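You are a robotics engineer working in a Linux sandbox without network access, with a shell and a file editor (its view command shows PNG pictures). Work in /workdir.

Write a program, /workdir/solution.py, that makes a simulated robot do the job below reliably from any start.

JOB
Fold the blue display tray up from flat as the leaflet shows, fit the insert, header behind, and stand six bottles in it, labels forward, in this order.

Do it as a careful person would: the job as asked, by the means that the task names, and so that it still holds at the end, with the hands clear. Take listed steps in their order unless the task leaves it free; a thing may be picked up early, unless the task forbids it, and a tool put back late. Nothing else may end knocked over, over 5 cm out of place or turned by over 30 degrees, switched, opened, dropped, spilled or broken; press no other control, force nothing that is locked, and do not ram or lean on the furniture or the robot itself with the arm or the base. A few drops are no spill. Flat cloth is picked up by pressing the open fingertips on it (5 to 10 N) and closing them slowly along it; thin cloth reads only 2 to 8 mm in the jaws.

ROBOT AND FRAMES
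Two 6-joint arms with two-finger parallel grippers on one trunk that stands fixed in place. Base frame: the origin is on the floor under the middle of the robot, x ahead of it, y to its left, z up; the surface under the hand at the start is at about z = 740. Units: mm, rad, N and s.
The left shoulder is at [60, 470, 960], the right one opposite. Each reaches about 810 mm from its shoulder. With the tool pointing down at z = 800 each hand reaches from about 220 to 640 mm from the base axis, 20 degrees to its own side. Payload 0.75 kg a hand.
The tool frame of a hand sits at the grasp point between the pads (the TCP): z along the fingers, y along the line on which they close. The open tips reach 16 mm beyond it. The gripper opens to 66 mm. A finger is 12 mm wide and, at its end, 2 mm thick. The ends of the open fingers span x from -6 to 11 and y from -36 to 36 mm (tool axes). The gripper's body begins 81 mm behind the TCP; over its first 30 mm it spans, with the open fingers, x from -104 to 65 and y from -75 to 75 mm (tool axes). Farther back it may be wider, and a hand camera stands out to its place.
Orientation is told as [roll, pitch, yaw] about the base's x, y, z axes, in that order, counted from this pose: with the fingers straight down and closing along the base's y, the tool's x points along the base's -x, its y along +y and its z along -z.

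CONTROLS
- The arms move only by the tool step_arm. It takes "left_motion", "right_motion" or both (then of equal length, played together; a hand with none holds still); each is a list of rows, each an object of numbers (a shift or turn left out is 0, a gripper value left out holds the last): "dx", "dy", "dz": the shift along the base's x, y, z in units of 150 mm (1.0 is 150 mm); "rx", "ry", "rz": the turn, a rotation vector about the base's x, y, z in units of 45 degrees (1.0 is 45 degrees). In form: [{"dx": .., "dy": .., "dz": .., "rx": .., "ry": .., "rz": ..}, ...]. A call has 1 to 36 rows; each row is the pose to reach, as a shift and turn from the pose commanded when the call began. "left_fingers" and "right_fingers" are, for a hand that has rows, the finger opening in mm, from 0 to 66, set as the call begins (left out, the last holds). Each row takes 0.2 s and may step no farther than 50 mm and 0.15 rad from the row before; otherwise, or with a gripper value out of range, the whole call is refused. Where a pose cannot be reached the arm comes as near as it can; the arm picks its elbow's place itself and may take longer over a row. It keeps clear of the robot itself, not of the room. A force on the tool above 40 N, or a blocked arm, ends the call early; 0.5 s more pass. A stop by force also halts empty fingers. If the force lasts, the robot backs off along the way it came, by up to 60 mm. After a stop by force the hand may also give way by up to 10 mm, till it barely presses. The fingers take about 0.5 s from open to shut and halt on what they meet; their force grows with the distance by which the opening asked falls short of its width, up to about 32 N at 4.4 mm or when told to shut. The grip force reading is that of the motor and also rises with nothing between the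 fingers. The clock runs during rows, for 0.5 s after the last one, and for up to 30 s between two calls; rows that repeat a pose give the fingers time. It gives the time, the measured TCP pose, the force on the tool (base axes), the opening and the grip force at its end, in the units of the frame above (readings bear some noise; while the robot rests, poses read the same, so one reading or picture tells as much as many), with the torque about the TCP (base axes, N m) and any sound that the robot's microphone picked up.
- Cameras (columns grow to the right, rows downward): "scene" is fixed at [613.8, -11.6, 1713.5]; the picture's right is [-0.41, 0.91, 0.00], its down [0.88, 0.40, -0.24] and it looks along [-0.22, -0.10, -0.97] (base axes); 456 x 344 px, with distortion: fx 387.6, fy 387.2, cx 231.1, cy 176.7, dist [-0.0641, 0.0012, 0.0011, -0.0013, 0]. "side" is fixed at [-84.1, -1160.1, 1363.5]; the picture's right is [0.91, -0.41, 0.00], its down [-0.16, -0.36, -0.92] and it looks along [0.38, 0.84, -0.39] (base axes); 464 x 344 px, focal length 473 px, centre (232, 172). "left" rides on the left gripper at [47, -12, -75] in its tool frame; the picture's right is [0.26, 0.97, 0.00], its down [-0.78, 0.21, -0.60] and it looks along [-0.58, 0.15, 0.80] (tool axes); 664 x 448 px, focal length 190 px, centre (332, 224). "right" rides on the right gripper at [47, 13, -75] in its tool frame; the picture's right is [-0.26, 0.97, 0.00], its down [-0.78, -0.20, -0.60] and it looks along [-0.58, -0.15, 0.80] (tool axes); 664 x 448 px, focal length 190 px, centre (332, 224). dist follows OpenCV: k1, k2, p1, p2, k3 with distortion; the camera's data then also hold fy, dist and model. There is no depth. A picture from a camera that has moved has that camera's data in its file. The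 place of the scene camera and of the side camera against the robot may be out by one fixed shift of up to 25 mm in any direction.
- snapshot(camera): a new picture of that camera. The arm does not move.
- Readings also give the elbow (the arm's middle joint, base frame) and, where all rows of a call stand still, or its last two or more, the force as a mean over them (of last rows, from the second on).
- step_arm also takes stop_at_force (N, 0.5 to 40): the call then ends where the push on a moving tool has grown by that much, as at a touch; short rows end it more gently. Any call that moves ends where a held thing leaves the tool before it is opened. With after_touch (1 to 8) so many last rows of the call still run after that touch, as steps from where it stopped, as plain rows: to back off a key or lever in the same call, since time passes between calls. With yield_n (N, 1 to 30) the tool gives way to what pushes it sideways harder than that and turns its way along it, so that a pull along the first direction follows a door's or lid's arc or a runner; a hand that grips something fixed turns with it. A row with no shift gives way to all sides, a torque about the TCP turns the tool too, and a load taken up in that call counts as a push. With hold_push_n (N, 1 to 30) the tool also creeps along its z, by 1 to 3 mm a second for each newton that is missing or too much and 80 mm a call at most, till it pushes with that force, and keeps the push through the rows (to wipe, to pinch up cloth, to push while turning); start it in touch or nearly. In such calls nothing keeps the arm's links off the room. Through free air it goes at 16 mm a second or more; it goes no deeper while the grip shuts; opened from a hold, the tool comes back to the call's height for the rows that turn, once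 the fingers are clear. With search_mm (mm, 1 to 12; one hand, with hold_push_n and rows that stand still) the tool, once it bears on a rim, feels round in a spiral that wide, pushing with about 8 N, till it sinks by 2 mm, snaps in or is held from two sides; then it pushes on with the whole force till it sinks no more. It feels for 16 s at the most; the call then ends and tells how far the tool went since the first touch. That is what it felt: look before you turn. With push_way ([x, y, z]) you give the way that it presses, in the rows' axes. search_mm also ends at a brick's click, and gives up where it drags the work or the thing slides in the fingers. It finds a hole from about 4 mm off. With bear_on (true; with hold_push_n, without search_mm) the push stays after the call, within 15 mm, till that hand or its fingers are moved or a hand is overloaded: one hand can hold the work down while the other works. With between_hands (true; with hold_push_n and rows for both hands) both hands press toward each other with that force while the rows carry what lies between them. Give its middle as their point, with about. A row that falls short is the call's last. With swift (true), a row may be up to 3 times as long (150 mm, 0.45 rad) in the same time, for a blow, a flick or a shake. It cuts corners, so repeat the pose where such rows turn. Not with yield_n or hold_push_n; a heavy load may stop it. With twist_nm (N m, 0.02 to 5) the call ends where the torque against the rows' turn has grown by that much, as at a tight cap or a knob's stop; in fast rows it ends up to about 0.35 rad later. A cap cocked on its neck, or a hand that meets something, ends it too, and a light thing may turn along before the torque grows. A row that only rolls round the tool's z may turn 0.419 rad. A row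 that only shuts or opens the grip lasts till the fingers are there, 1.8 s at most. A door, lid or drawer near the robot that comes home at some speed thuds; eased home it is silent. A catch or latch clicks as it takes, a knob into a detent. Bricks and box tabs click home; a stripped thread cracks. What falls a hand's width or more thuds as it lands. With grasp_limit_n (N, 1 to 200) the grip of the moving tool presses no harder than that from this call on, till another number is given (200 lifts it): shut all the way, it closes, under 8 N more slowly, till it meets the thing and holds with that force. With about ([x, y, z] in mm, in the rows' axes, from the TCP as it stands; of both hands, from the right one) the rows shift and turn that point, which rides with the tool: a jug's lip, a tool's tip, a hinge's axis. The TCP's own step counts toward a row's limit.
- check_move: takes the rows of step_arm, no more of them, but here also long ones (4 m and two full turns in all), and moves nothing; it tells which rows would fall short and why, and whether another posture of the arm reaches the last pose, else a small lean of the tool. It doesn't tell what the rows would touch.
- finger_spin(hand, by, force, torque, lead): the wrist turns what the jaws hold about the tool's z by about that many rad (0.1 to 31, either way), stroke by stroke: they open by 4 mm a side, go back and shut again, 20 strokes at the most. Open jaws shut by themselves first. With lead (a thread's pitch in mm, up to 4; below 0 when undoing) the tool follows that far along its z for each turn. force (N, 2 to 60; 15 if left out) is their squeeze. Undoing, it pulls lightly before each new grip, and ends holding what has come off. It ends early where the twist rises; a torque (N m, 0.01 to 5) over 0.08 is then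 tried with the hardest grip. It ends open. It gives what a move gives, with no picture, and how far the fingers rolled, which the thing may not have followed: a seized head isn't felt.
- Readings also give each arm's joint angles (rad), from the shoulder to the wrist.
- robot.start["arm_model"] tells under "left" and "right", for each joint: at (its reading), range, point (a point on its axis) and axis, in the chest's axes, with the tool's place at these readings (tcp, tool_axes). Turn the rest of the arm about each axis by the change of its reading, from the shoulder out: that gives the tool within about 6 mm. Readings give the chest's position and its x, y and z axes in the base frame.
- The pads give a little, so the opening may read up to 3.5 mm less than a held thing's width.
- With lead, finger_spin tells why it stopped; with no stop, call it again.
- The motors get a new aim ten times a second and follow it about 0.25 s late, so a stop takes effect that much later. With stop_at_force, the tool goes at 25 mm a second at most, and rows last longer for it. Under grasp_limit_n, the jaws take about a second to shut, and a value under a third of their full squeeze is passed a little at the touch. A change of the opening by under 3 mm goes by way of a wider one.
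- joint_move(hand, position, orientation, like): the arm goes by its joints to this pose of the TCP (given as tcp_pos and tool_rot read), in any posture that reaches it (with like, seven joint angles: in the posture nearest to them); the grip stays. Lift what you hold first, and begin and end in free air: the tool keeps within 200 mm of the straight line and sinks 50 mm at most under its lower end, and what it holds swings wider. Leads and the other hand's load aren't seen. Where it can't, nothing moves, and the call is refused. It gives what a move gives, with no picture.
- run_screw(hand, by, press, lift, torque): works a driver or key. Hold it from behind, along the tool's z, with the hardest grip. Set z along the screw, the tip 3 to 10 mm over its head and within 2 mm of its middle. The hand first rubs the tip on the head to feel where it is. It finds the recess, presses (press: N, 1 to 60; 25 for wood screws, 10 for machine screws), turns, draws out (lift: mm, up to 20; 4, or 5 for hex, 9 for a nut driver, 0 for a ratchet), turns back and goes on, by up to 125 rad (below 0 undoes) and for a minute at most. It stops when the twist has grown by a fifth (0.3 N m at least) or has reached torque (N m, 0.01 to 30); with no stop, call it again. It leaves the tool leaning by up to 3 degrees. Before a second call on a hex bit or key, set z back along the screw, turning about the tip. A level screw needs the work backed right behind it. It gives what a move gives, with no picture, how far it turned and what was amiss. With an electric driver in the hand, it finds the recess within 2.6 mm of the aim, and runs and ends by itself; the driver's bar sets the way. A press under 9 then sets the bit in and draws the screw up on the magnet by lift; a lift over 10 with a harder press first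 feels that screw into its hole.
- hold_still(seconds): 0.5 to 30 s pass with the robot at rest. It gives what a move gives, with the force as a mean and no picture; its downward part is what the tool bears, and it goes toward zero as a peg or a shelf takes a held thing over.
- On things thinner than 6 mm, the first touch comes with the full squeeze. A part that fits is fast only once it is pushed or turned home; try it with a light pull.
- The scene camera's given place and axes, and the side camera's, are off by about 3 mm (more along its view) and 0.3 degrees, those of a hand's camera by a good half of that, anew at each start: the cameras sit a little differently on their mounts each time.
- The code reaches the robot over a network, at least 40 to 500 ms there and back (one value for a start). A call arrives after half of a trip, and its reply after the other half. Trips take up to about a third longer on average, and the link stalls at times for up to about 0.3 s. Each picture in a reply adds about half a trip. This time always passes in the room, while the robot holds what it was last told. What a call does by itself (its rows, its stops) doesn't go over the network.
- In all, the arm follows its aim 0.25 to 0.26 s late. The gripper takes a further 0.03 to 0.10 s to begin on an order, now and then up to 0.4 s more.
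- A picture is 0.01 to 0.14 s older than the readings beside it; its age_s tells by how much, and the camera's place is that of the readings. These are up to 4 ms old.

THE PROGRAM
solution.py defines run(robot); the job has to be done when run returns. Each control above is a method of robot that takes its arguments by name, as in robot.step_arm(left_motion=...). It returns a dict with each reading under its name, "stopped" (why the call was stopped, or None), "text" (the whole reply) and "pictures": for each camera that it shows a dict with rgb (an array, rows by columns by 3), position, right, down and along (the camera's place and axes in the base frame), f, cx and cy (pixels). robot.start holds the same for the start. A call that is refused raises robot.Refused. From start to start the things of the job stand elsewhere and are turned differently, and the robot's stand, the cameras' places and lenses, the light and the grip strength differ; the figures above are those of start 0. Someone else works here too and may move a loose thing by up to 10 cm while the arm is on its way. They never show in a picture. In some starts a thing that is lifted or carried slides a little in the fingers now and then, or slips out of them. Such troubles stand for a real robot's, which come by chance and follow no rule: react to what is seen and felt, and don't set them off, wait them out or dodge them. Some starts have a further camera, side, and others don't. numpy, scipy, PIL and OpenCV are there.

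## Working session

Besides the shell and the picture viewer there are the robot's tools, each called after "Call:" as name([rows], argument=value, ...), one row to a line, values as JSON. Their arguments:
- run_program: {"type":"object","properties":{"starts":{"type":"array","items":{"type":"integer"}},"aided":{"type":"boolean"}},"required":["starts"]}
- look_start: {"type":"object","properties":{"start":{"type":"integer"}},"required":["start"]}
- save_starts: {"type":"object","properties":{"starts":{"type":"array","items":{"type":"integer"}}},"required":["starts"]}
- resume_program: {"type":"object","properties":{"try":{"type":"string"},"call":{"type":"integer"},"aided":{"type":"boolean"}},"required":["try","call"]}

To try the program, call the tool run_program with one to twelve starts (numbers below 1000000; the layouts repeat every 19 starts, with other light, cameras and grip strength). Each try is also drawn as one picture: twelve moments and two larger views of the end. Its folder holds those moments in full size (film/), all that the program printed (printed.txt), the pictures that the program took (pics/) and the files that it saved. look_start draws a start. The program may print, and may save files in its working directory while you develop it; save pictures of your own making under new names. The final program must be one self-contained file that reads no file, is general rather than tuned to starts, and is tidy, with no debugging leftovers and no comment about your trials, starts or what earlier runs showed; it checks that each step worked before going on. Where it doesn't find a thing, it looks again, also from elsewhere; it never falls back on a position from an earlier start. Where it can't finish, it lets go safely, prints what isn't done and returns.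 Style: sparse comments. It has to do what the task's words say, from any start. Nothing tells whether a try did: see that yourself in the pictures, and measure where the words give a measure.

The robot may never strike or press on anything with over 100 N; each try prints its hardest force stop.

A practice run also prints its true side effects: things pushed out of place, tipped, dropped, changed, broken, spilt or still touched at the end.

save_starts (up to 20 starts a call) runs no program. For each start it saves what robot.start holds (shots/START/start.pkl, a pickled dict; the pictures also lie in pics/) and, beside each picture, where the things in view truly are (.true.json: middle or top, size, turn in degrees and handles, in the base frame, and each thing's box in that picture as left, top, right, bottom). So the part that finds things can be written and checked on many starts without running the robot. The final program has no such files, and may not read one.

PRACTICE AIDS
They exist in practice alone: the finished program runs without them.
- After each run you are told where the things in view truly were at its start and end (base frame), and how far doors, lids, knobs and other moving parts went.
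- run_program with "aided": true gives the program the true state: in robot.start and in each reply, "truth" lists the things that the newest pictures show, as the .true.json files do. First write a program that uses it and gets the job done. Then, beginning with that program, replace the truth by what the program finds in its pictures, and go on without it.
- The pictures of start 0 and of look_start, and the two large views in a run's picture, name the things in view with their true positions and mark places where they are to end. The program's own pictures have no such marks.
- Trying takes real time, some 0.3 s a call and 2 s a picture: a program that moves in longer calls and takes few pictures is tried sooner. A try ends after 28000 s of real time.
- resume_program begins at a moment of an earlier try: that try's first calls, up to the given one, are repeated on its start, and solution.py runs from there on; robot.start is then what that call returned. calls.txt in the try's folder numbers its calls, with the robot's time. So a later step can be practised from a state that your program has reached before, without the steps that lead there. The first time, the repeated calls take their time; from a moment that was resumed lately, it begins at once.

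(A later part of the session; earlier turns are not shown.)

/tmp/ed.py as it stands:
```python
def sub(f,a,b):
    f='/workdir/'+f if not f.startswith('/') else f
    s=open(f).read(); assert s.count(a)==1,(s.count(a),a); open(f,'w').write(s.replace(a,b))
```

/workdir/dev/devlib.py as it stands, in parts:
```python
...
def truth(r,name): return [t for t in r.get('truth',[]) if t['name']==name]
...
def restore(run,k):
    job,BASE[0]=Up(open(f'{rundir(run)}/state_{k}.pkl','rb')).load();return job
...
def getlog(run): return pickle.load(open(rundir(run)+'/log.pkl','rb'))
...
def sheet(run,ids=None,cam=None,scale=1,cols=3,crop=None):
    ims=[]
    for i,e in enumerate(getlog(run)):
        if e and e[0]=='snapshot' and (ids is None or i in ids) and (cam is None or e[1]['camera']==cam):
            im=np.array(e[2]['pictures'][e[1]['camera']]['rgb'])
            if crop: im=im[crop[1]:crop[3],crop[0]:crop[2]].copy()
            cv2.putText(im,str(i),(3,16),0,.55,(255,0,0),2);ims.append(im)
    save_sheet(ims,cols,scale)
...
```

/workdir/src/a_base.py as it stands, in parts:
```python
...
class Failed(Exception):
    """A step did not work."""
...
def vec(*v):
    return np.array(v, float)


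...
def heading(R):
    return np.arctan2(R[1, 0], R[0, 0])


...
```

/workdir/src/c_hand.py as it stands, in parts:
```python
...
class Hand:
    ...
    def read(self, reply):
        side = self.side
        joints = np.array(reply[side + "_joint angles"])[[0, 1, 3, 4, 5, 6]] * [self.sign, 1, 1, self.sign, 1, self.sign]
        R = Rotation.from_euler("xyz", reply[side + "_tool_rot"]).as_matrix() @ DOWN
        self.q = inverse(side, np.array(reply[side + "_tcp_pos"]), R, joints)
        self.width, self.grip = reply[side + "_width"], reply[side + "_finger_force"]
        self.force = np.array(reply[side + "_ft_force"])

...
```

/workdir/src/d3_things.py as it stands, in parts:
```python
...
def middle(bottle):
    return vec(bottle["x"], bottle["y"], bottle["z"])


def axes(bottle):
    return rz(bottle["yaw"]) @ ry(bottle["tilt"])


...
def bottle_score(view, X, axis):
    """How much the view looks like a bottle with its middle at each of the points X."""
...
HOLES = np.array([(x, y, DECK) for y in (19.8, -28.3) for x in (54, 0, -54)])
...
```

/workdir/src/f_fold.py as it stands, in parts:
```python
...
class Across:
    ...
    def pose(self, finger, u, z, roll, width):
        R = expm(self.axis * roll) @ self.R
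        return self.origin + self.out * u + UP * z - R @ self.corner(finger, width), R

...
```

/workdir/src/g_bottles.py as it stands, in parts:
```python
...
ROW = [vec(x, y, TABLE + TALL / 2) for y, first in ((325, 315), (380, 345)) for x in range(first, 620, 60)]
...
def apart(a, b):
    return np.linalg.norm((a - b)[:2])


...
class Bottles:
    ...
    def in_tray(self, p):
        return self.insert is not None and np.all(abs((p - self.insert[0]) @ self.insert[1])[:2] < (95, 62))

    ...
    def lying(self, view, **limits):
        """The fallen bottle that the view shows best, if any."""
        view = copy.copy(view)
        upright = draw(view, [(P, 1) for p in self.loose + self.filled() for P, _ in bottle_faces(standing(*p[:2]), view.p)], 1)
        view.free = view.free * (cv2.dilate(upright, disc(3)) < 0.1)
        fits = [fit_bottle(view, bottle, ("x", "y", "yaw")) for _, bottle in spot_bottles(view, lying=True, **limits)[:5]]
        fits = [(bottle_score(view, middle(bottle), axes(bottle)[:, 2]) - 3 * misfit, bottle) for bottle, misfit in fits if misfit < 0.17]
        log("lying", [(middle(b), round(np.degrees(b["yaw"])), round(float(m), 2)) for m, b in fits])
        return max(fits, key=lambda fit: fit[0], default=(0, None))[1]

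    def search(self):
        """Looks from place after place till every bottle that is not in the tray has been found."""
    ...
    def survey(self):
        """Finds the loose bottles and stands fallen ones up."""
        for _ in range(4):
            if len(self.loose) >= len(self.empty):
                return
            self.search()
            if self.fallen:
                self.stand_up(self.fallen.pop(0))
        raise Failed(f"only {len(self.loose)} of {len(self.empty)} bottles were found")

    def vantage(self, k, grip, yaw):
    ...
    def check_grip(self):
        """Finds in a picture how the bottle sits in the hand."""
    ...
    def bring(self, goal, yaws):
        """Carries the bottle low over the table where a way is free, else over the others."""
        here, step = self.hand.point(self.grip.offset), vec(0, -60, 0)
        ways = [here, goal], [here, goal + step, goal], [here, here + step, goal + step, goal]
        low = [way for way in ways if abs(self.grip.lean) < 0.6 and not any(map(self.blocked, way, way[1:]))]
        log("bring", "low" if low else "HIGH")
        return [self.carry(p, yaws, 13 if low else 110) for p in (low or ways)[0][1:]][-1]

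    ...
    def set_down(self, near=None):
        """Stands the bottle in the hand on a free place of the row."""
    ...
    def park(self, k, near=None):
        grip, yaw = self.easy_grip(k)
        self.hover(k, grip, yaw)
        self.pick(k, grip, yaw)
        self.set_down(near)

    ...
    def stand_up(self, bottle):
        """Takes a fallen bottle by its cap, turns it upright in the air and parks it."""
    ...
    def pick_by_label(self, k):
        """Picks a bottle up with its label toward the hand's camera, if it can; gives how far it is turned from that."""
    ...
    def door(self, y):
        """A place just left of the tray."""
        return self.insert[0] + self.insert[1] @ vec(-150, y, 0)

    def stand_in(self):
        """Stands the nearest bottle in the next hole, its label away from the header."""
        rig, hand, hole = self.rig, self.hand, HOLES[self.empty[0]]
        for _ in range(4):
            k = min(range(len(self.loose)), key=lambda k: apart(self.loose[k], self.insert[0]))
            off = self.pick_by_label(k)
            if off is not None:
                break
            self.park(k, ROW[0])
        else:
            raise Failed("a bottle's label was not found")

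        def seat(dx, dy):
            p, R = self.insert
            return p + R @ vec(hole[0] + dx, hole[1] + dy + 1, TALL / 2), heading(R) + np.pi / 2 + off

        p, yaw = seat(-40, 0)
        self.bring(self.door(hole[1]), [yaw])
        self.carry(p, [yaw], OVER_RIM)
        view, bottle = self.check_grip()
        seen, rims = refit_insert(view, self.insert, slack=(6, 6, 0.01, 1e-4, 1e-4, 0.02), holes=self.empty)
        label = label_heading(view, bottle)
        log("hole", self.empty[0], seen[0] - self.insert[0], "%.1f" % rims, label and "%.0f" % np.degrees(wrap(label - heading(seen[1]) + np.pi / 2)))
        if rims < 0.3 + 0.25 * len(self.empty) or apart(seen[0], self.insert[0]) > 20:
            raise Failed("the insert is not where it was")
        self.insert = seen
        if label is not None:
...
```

View /workdir/runs/063_start321/film.png

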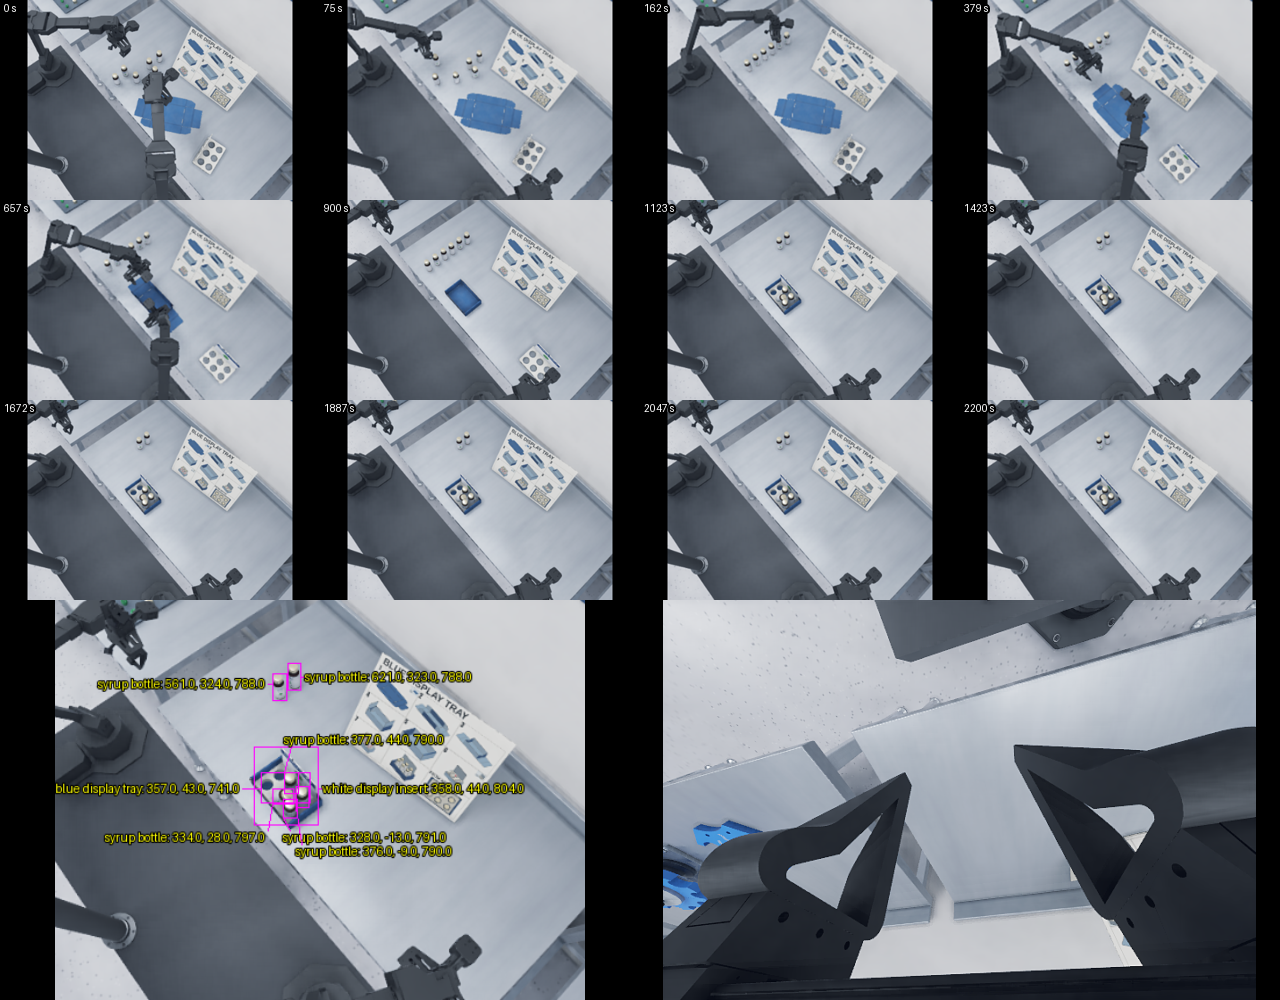

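View /workdir/runs/063_start317/film.png

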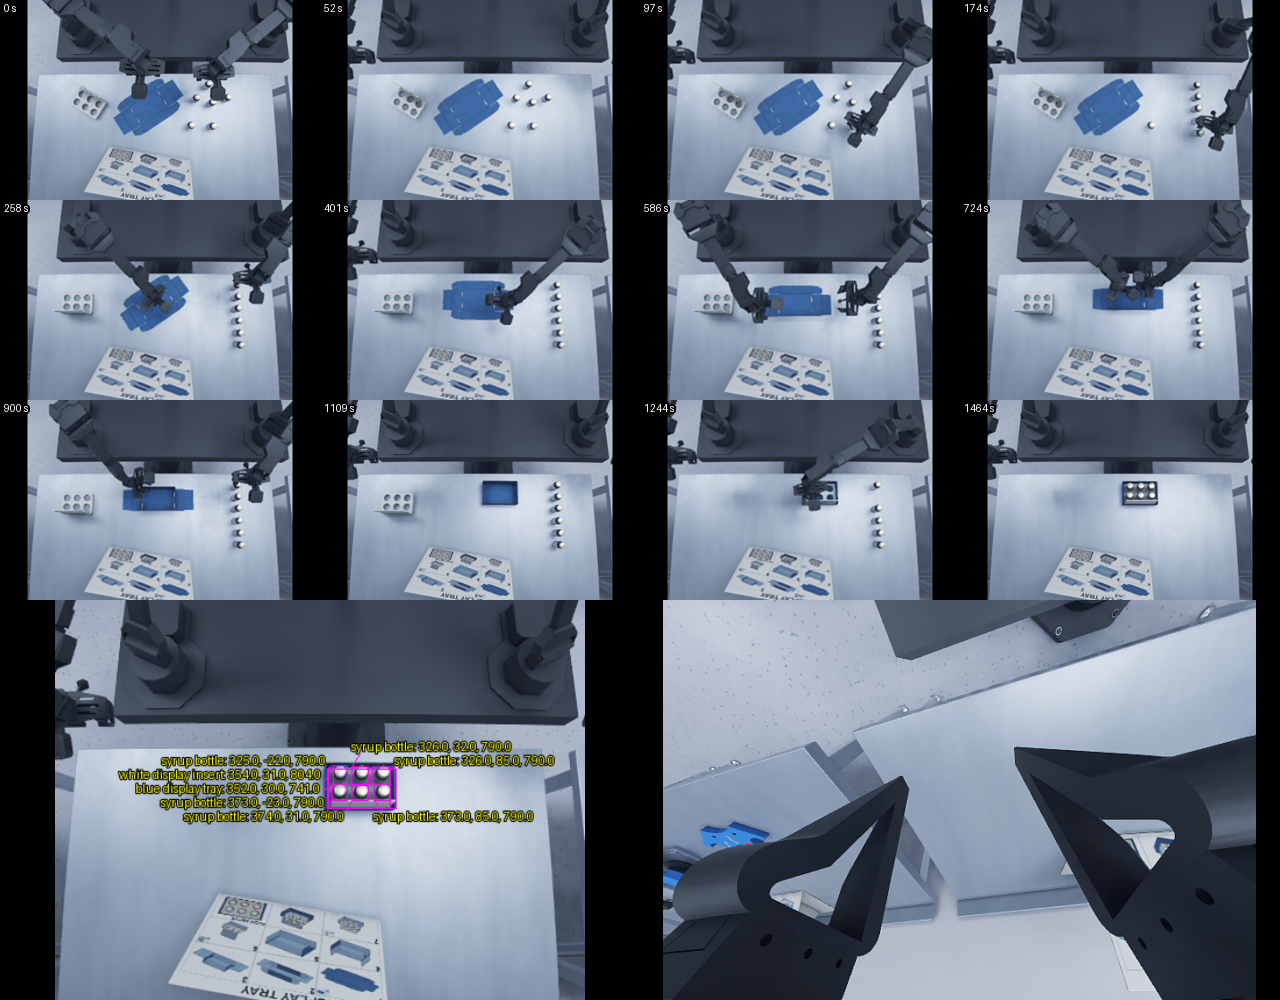

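```bash
cd /workdir; head -3 runs/063_start321/calls.txt | cut -c1-200; grep -n "stop\|left the" runs/063_start321/calls.txt | head; awk '$1+0>=535 && $1+0<=580' runs/063_start321/calls.txt | cut -c1-160; ls runs/063_start321/pics | grep png | sort -n | tr '\n' ' '
```

```text
1 3.4 s step_arm
2 7.2 s step_arm
3 7.3 s snapshot
535 1045.5 s step_arm
536 1045.6 s snapshot
537 1048.7 s step_arm
538 1048.8 s snapshot
539 1050.2 s step_arm
540 1051.2 s step_arm
541 1052.2 s step_arm
542 1053.6 s step_arm
543 1057.1 s step_arm
544 1060.1 s step_arm
545 1060.2 s snapshot
546 1061.3 s step_arm
547 1062.5 s step_arm
548 1063.5 s step_arm
549 1064.9 s step_arm
550 1066.2 s step_arm
551 1067.4 s step_arm
552 1068.8 s step_arm
553 1068.9 s snapshot
554 1072.0 s step_arm
555 1072.1 s snapshot
556 1075.2 s step_arm
557 1075.3 s snapshot
558 1076.6 s step_arm
559 1077.6 s step_arm
560 1078.6 s step_arm
561 1080.0 s step_arm
562 1084.3 s step_arm
563 1087.3 s step_arm
564 1087.4 s snapshot
565 1088.9 s step_arm
566 1090.1 s step_arm
567 1091.1 s step_arm
568 1092.6 s step_arm
569 1093.5 s step_arm
570 1094.6 s step_arm
571 1095.6 s step_arm
572 1097.0 s step_arm
573 1098.0 s step_arm
574 1099.0 s step_arm
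575 1100.0 s step_arm
576 1101.4 s step_arm
577 1102.9 s step_arm
578 1104.1 s step_arm
579 1105.3 s step_arm
580 1110.2 s step_arm
000_left.png 000_right.png 000_scene.png 000_side.png 004_scene.png 007_right.png 009_right.png 012_right.png 016_left.png 018_left.png 021_left.png 025_scene.png 027_left.png 030_left.png 032_left.png 039_left.png 047_left.png 049_left.png 058_left.png 065_left.png 068_left.png 075_left.png 082_left.png 084_left.png 091_left.png 098_left.png 101_left.png 109_left.png 116_left.png 118_left.png 125_left.png 131_left.png 135_scene.png 137_scene.png 139_right.png 141_right.png 148_right.png 155_right.png 178_right.png 191_right.png 211_right.png 214_right.png 216_right.png 219_right.png 222_left.png 224_left.png 227_left.png 230_right.png 255_right.png 267_right.png 292_right.png 294_right.png 318_right.png 342_right.png 346_left.png 354_right.png 372_right.png 378_right.png 386_left.png 404_left.png 408_left.png 436_left.png 439_left.png 448_right.png 478_right.png 487_right.png 490_left.png 492_left.png 503_left.png 505_left.png 508_right.png 510_scene.png 512_scene.png 514_right.png 516_right.png 518_right.png 524_right.png 526_right.png 535_right.png 539_left.png 541_left.png 543_left.png 545_left.png 552_left.png 561_left.png 563_left.png 565_left.png 567_left.png 571_left.png 579_left.png 587_left.png 589_left.png 591_left.png 598_left.png 607_left.png 609_left.png 611_left.png 618_left.png 637_left.png 639_left.png 642_scene.png 644_left.png 646_left.png 648_left.png 650_left.png 652_left.png 654_left.png 658_left.png 660_left.png 662_scene.png 664_left.png 666_left.png 668_left.png 670_left.png 672_left.png 674_left.png 676_left.png 678_left.png 680_scene.png 682_left.png 684_left.png 686_left.png 688_left.png 690_left.png 692_left.png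 694_left.png 696_left.png 698_scene.png 700_left.png 702_left.png 704_left.png 706_left.png 708_left.png 710_left.png 714_left.png 716_left.png 718_scene.png 720_left.png 722_left.png 724_left.png 726_left.png 728_left.png 730_left.png 732_left.png 734_left.png 736_scene.png 738_left.png 740_left.png 742_left.png 744_left.png 746_left.png 748_left.png 750_left.png 752_left.png 754_scene.png 756_left.png 758_left.png 760_left.png 762_left.png 764_left.png 766_left.png 768_left.png 770_left.png 772_scene.png 774_left.png 776_left.png 778_left.png 780_left.png 782_left.png 784_left.png 788_left.png 790_left.png 792_scene.png 794_left.png 796_left.png 798_left.png 800_left.png 802_left.png 804_left.png 806_left.png 808_left.png 810_scene.png 812_left.png 814_left.png 816_left.png 818_left.png 820_left.png 822_left.png 824_left.png 826_left.png 828_scene.png 830_left.png 832_left.png 834_left.png 836_left.png 838_left.png 840_left.png 842_left.png 844_left.png 846_scene.png 848_left.png 850_left.png 852_left.png 854_left.png 856_left.png 858_left.png 860_left.png 862_left.png 866_left.png 868_left.png 870_scene.png 872_left.png 874_left.png 876_left.png 878_left.png 880_left.png 882_left.png 886_left.png 888_left.png 890_scene.png 892_left.png 894_left.png 896_left.png 898_left.png 900_left.png 902_left.png 904_left.png 906_left.png 908_scene.png 910_left.png 912_left.png 914_left.png 916_left.png 918_left.png 920_left.png 922_left.png 924_left.png 926_scene.png 928_left.png 930_left.png 932_left.png 934_left.png 936_left.png 938_left.png 940_left.png 942_left.png 944_scene.png 946_left.png 948_left.png 950_left.png 952_left.png 954_left.png 956_left.png 958_left.png 960_left.png 964_left.png 966_left.png 968_scene.png 970_left.png 972_left.png 974_left.png 976_left.png 978_left.png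 980_left.png 982_left.png 984_left.png 986_scene.png 988_left.png 990_left.png 992_left.png 994_left.png 996_left.png 998_left.png 1000_left.png 1002_left.png 1004_scene.png 1006_left.png 1008_left.png 1010_left.png 1012_left.png 1014_left.png 1016_left.png 1018_left.png 1020_left.png 1022_scene.png 1024_left.png 1026_left.png 1028_left.png 1030_left.png 1032_left.png 1034_left.png 1036_left.png 1038_left.png 
```

```bash
cd /workdir; python3 - <<'E'
import cv2,numpy as np
ims=[]
for n in ['618_left','637_left','639_left','658_left','660_left','644_left']:
    im=cv2.imread(f'runs/063_start321/pics/{n}.png');cv2.putText(im,n,(3,16),0,.55,(0,0,255),2);ims.append(im)
cv2.imwrite('pics/sheet.png',np.vstack([np.hstack(ims[i:i+2]) for i in (0,2,4)]))
E
awk '$1+0>=580 && $1+0<=590' runs/063_start321/calls.txt
```

```text
580 1110.2 s step_arm
581 1111.7 s step_arm
582 1116.3 s step_arm
583 1116.4 s snapshot
584 1118.0 s step_arm
585 1118.2 s snapshot
586 1122.8 s step_arm
587 1122.9 s snapshot
588 1127.0 s step_arm
589 1127.1 s snapshot
590 1133.3 s step_arm
```

View /workdir/pics/sheet.png

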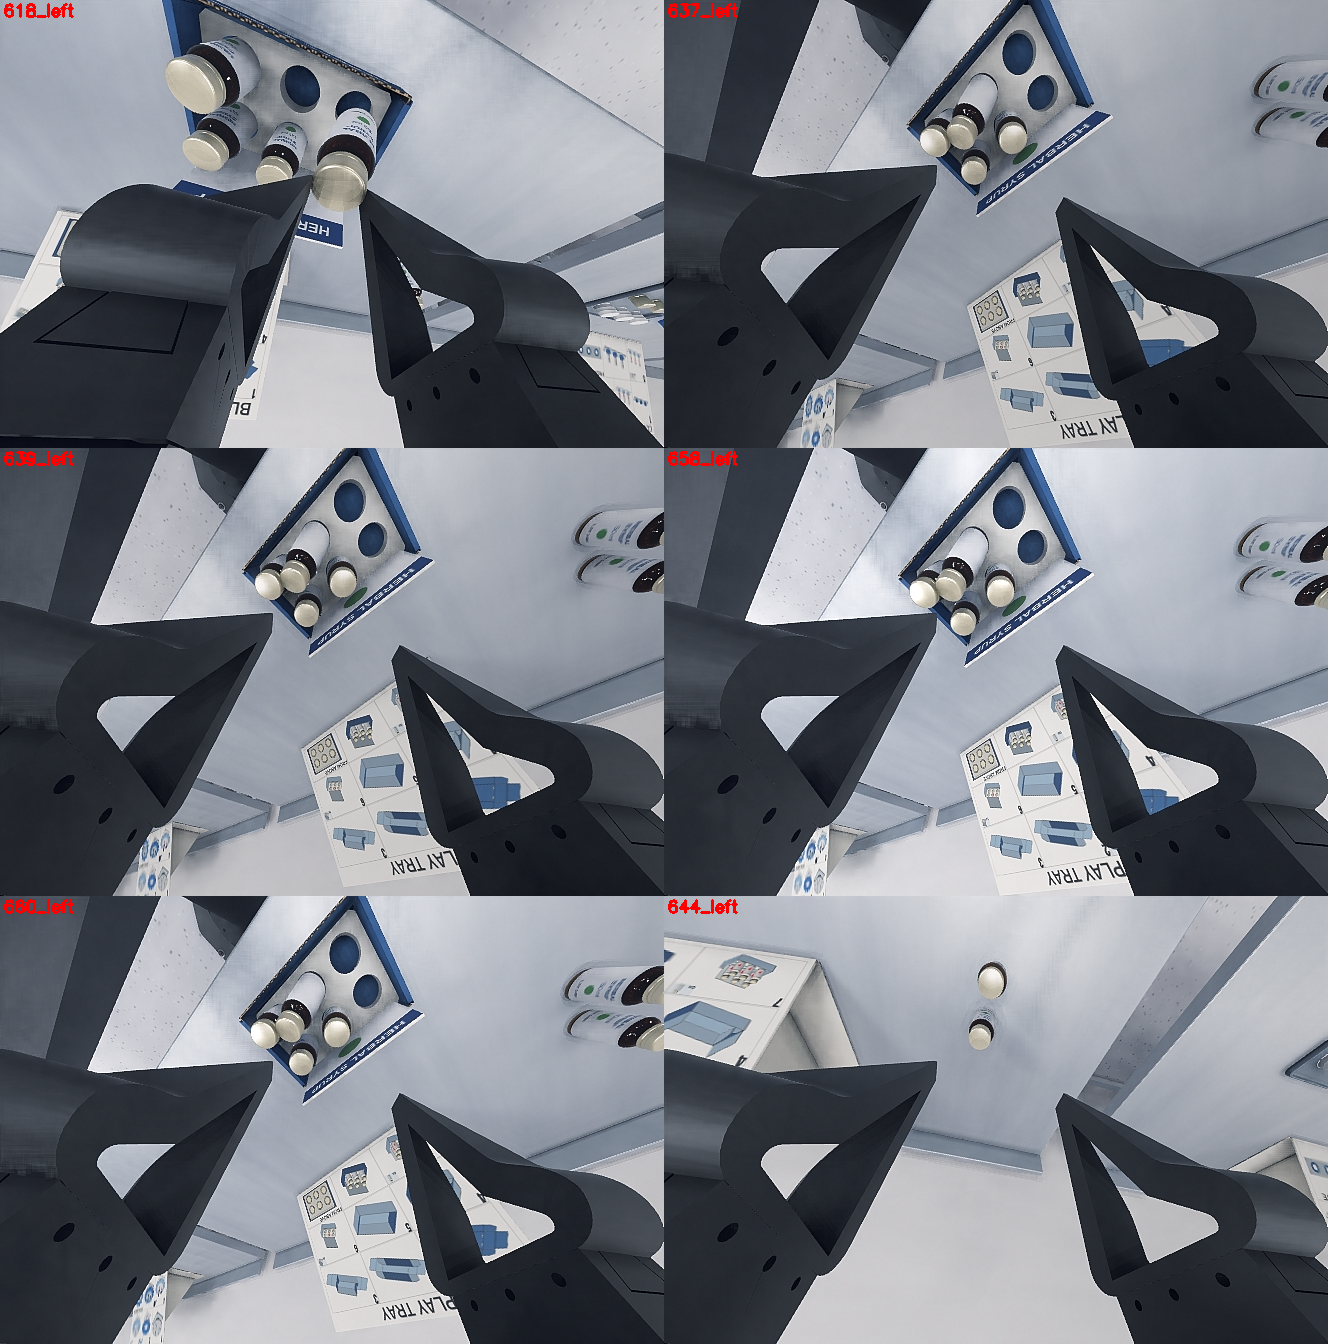

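```bash
cd /workdir; cat > dev/slides.py <<'E'
exec(open('/workdir/dev/devlib.py').read())
import re
for d in sorted(glob.glob('/workdir/runs/06[12]_*')):
    run=os.path.basename(d);L=getlog(run);lines=open(d+'/out.txt').read().split('\n');rig=restore(run,4).rig;h=rig.left
    G={int(l.split()[0]):l for l in lines if re.match(r'\d+ grip ',l)};T={int(l.split()[0]):l for l in lines if re.match(r'\d+ tilt ',l)}
    for l in lines:
        m=re.match(r'(\d+) picked',l)
        if not m: continue
        i=int(m[1]);out=[];zs=[]
        while i<len(L):
            name,kw,r,_=L[i]
            if name=='step_arm':
                if kw.get('left_fingers',0)>20 or r['stopped']: 
                    if r['stopped']: out.append('OUT');zs.append(99)
                    break
                h.read(r);p,R=h.pose()
                b=min(truth(r,'syrup bottle'),key=lambda b:np.linalg.norm(vec(*b['centre'])-p-R[:,2]*48))
                o=(vec(*b['centre'])-p)@R;zs.append(o[2]);out.append('%.0f/%d/w%.1f'%(o[2]-zs[0],b['tilt'],h.width))
            elif i in G: out.append('<'+G[i].split(' ',2)[2].split(']')[0]+'] '+T[i].split(' ',2)[2]+'>')
            i+=1
        if max(zs)-zs[0]>4.5: print(run[-3:],m[1],*out)
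E
python3 dev/slides.py
```

```text
218 88 0/1/w27.0 7/1/w27.2 <0.066 0.000 [-1.   0.1  7.6] 0.066 0.067 0.011> 7/2/w27.2 7/1/w27.2
218 634 0/0/w27.3 9/1/w27.3 9/1/w27.3 <0.068 0.000 [-4.7 -0.6 10.9] 0.068 0.066 0.022> 9/1/w27.3 9/1/w27.3 9/1/w27.3 9/1/w27.3
211 37 0/0/w27.3 15/2/w26.9 <0.045 0.000 [-8.4 -0.1 20.6] 0.045 0.052 0.040> 15/2/w26.9 15/2/w26.9
211 613 0/0/w27.3 14/1/w26.6 14/1/w26.6 <0.046 0.000 [-7.8  1.  16. ] 0.046 0.046 0.028> 14/1/w26.6 14/2/w26.6 15/2/w26.6 14/2/w26.6 14/2/w26.6
226 567 0/0/w27.5 10/5/w27.4 9/6/w27.4 <0.087 0.000 [ 2.6  2.6 20.1] 0.087 0.073 0.022> 10/6/w27.4 9/5/w27.4 9/6/w27.4 9/6/w27.4 10/5/w27.3 9/6/w27.4
231 504 0/0/w27.4 OUT
232 58 0/0/w27.3 9/0/w27.3 <0.042 -0.000 [ 1.3  0.6 13.3] 0.042 0.041 -0.026> 8/1/w27.3 9/1/w27.3
232 73 0/0/w27.0 11/6/w27.2 11/6/w27.2 <0.157 0.000 [ 4.8 -1.5  1.1] 0.157 0.132 0.107> 11/6/w27.1 9/6/w27.1
233 69 0/1/w26.9 11/1/w27.0 <0.047 0.000 [-4.1  0.2 11.4] 0.047 0.049 0.014> 11/1/w27.0 11/1/w27.0
```

```bash
cd /workdir; python3 - <<'E'
import glob,re,numpy as np
np.set_printoptions(precision=3,suppress=True)
for d in sorted(glob.glob('/workdir/runs/06[12]_*')):
    lines=open(d+'/out.txt').read().split('\n');A={0:[],1:[]}
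    for k,l in enumerate(lines):
        m=re.match(r'(\d+) grip (\S+) (\S+) \[(.*?)\]',l)
        if m: A[int(' hole ' in lines[k+1])].append((float(m[2]),np.linalg.norm(np.array(m[4].split(),float))))
    print(d[-3:],*['| '+' '.join('%.0f/%.0f'%(a*100,b) for a,b in A[k]) for k in A])
E
```

```text
210 | 9/2 11/2 11/1 8/1 11/0 10/2 8/0 | 7/3 6/3 8/1 10/1 7/2 8/4 10/3
211 | 6/5 7/4 10/7 5/1 6/2 15/1 | 3/6 4/7 3/6 3/3 3/7 3/5
214 | 7/2 7/4 12/4 7/1 7/1 16/1 5/1 | 4/3 5/1 5/2 7/2 5/1 6/2 6/1
218 | 7/1 7/3 9/0 10/2 7/8 7/3 | 4/3 4/3 7/0 9/3 7/2 7/12
220 | 8/3 9/2 8/2 9/2 8/1 | 6/2 5/3 6/2 7/1 7/2 6/5
226 | 6/2 6/1 6/3 5/1 7/2 7/1 7/1 6/0 7/1 7/1 6/1 7/0 6/1 7/1 | 
211 | 4/22 7/2 11/1 6/1 8/2 8/1 | 3/6 4/2 4/4 5/18 4/3 4/3
218 | 7/1 7/2 8/1 10/2 7/1 6/2 | 4/2 6/3 5/2 8/1 6/3 7/3
226 | 6/2 8/2 5/1 5/1 8/1 7/1 | 4/3 5/3 8/2 9/20 5/5 5/4
230 | 4/2 7/2 7/6 5/1 6/1 5/1 | 4/2 4/1 5/2 4/3 5/2 4/8
231 | 6/2 7/2 8/0 8/1 6/1 | 6/4 8/2 8/2 7/1 7/3 8/1
232 | 8/4 9/1 4/13 16/5 7/1 10/2 | 6/4 6/3 6/1 6/2 7/1 10/2
233 | 6/2 6/3 7/5 5/12 7/2 11/1 | 5/2 6/2 6/2 5/2 6/3 6/4
235 | 8/2 7/1 11/2 11/2 | 4/4 5/0 6/3 5/5 5/3 3/7
236 | 6/1 7/1 8/1 9/2 7/2 13/2 | 4/2 6/2 5/2 7/1 5/1 5/4
237 | 6/1 6/1 8/2 5/1 7/2 5/1 | 5/3 6/1 6/2 7/2 5/0 7/2
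```

```bash
cd /workdir; python3 - <<'E'
import sys;sys.path.insert(0,'/tmp')
from ed import sub
f='src/g_bottles.py'
sub(f,'''    def stand_in(self):
        """Stands the nearest bottle in the next hole, its label away from the header."""
        rig, hand, hole = self.rig, self.hand, HOLES[self.empty[0]]
        for _ in range(4):
            k = min(range(len(self.loose)), key=lambda k: apart(self.loose[k], self.insert[0]))
            off = self.pick_by_label(k)
            if off is not None:
                break
            self.park(k, ROW[0])
        else:
            raise Failed("a bottle's label was not found")
''','''    def fetch(self, y):
        """Brings the nearest bottle beside the tray and gives its label's turn; one that slid far is gripped anew."""
        for slack in (9, 9, 9, 14, 25):
            k = min(range(len(self.loose)), key=lambda k: apart(self.loose[k], self.insert[0]))
            off = self.pick_by_label(k)
            if off is None:
                self.park(k, ROW[0])
                continue
            offset = self.grip.offset
            self.bring(self.door(y), [heading(self.insert[1]) + np.pi / 2 + off])
            self.check_grip()
            if np.linalg.norm(self.grip.offset - offset) < slack:
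                return off
            self.set_down()
        raise Failed("no bottle could be gripped well with its label in view")

    def stand_in(self):
        """Stands a bottle in the next hole, its label away from the header."""
        rig, hand, hole = self.rig, self.hand, HOLES[self.empty[0]]
        off = self.fetch(hole[1])
''')
sub(f,'''        self.bring(self.door(hole[1]), [yaw])
''','')
sub(f,'''        fits = [(bottle_score(view, middle(bottle), axes(bottle)[:, 2]) - 3 * misfit, bottle) for bottle, misfit in fits if misfit < 0.17]
''','''        fits = [(bottle_score(view, middle(bottle), axes(bottle)[:, 2]) - 3 * misfit, bottle)
                for bottle, misfit in fits if misfit < 0.17 and not self.in_tray(middle(bottle))]
''')
sub(f,'''        for _ in range(4):
            if len(self.loose) >= len(self.empty):
                return
            self.search()
            if self.fallen:
                self.stand_up(self.fallen.pop(0))
        raise Failed(f"only {len(self.loose)} of {len(self.empty)} bottles were found")
''','''        searches = 0
        while len(self.loose) < len(self.empty):
            if searches == 4:
                raise Failed(f"only {len(self.loose)} of {len(self.empty)} bottles were found")
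            self.search()
            searches += 1
            if self.fallen:
                self.stand_up(self.fallen.pop(0))
''')
E
./build; ./sol ""
```

```text
2106 lines
```

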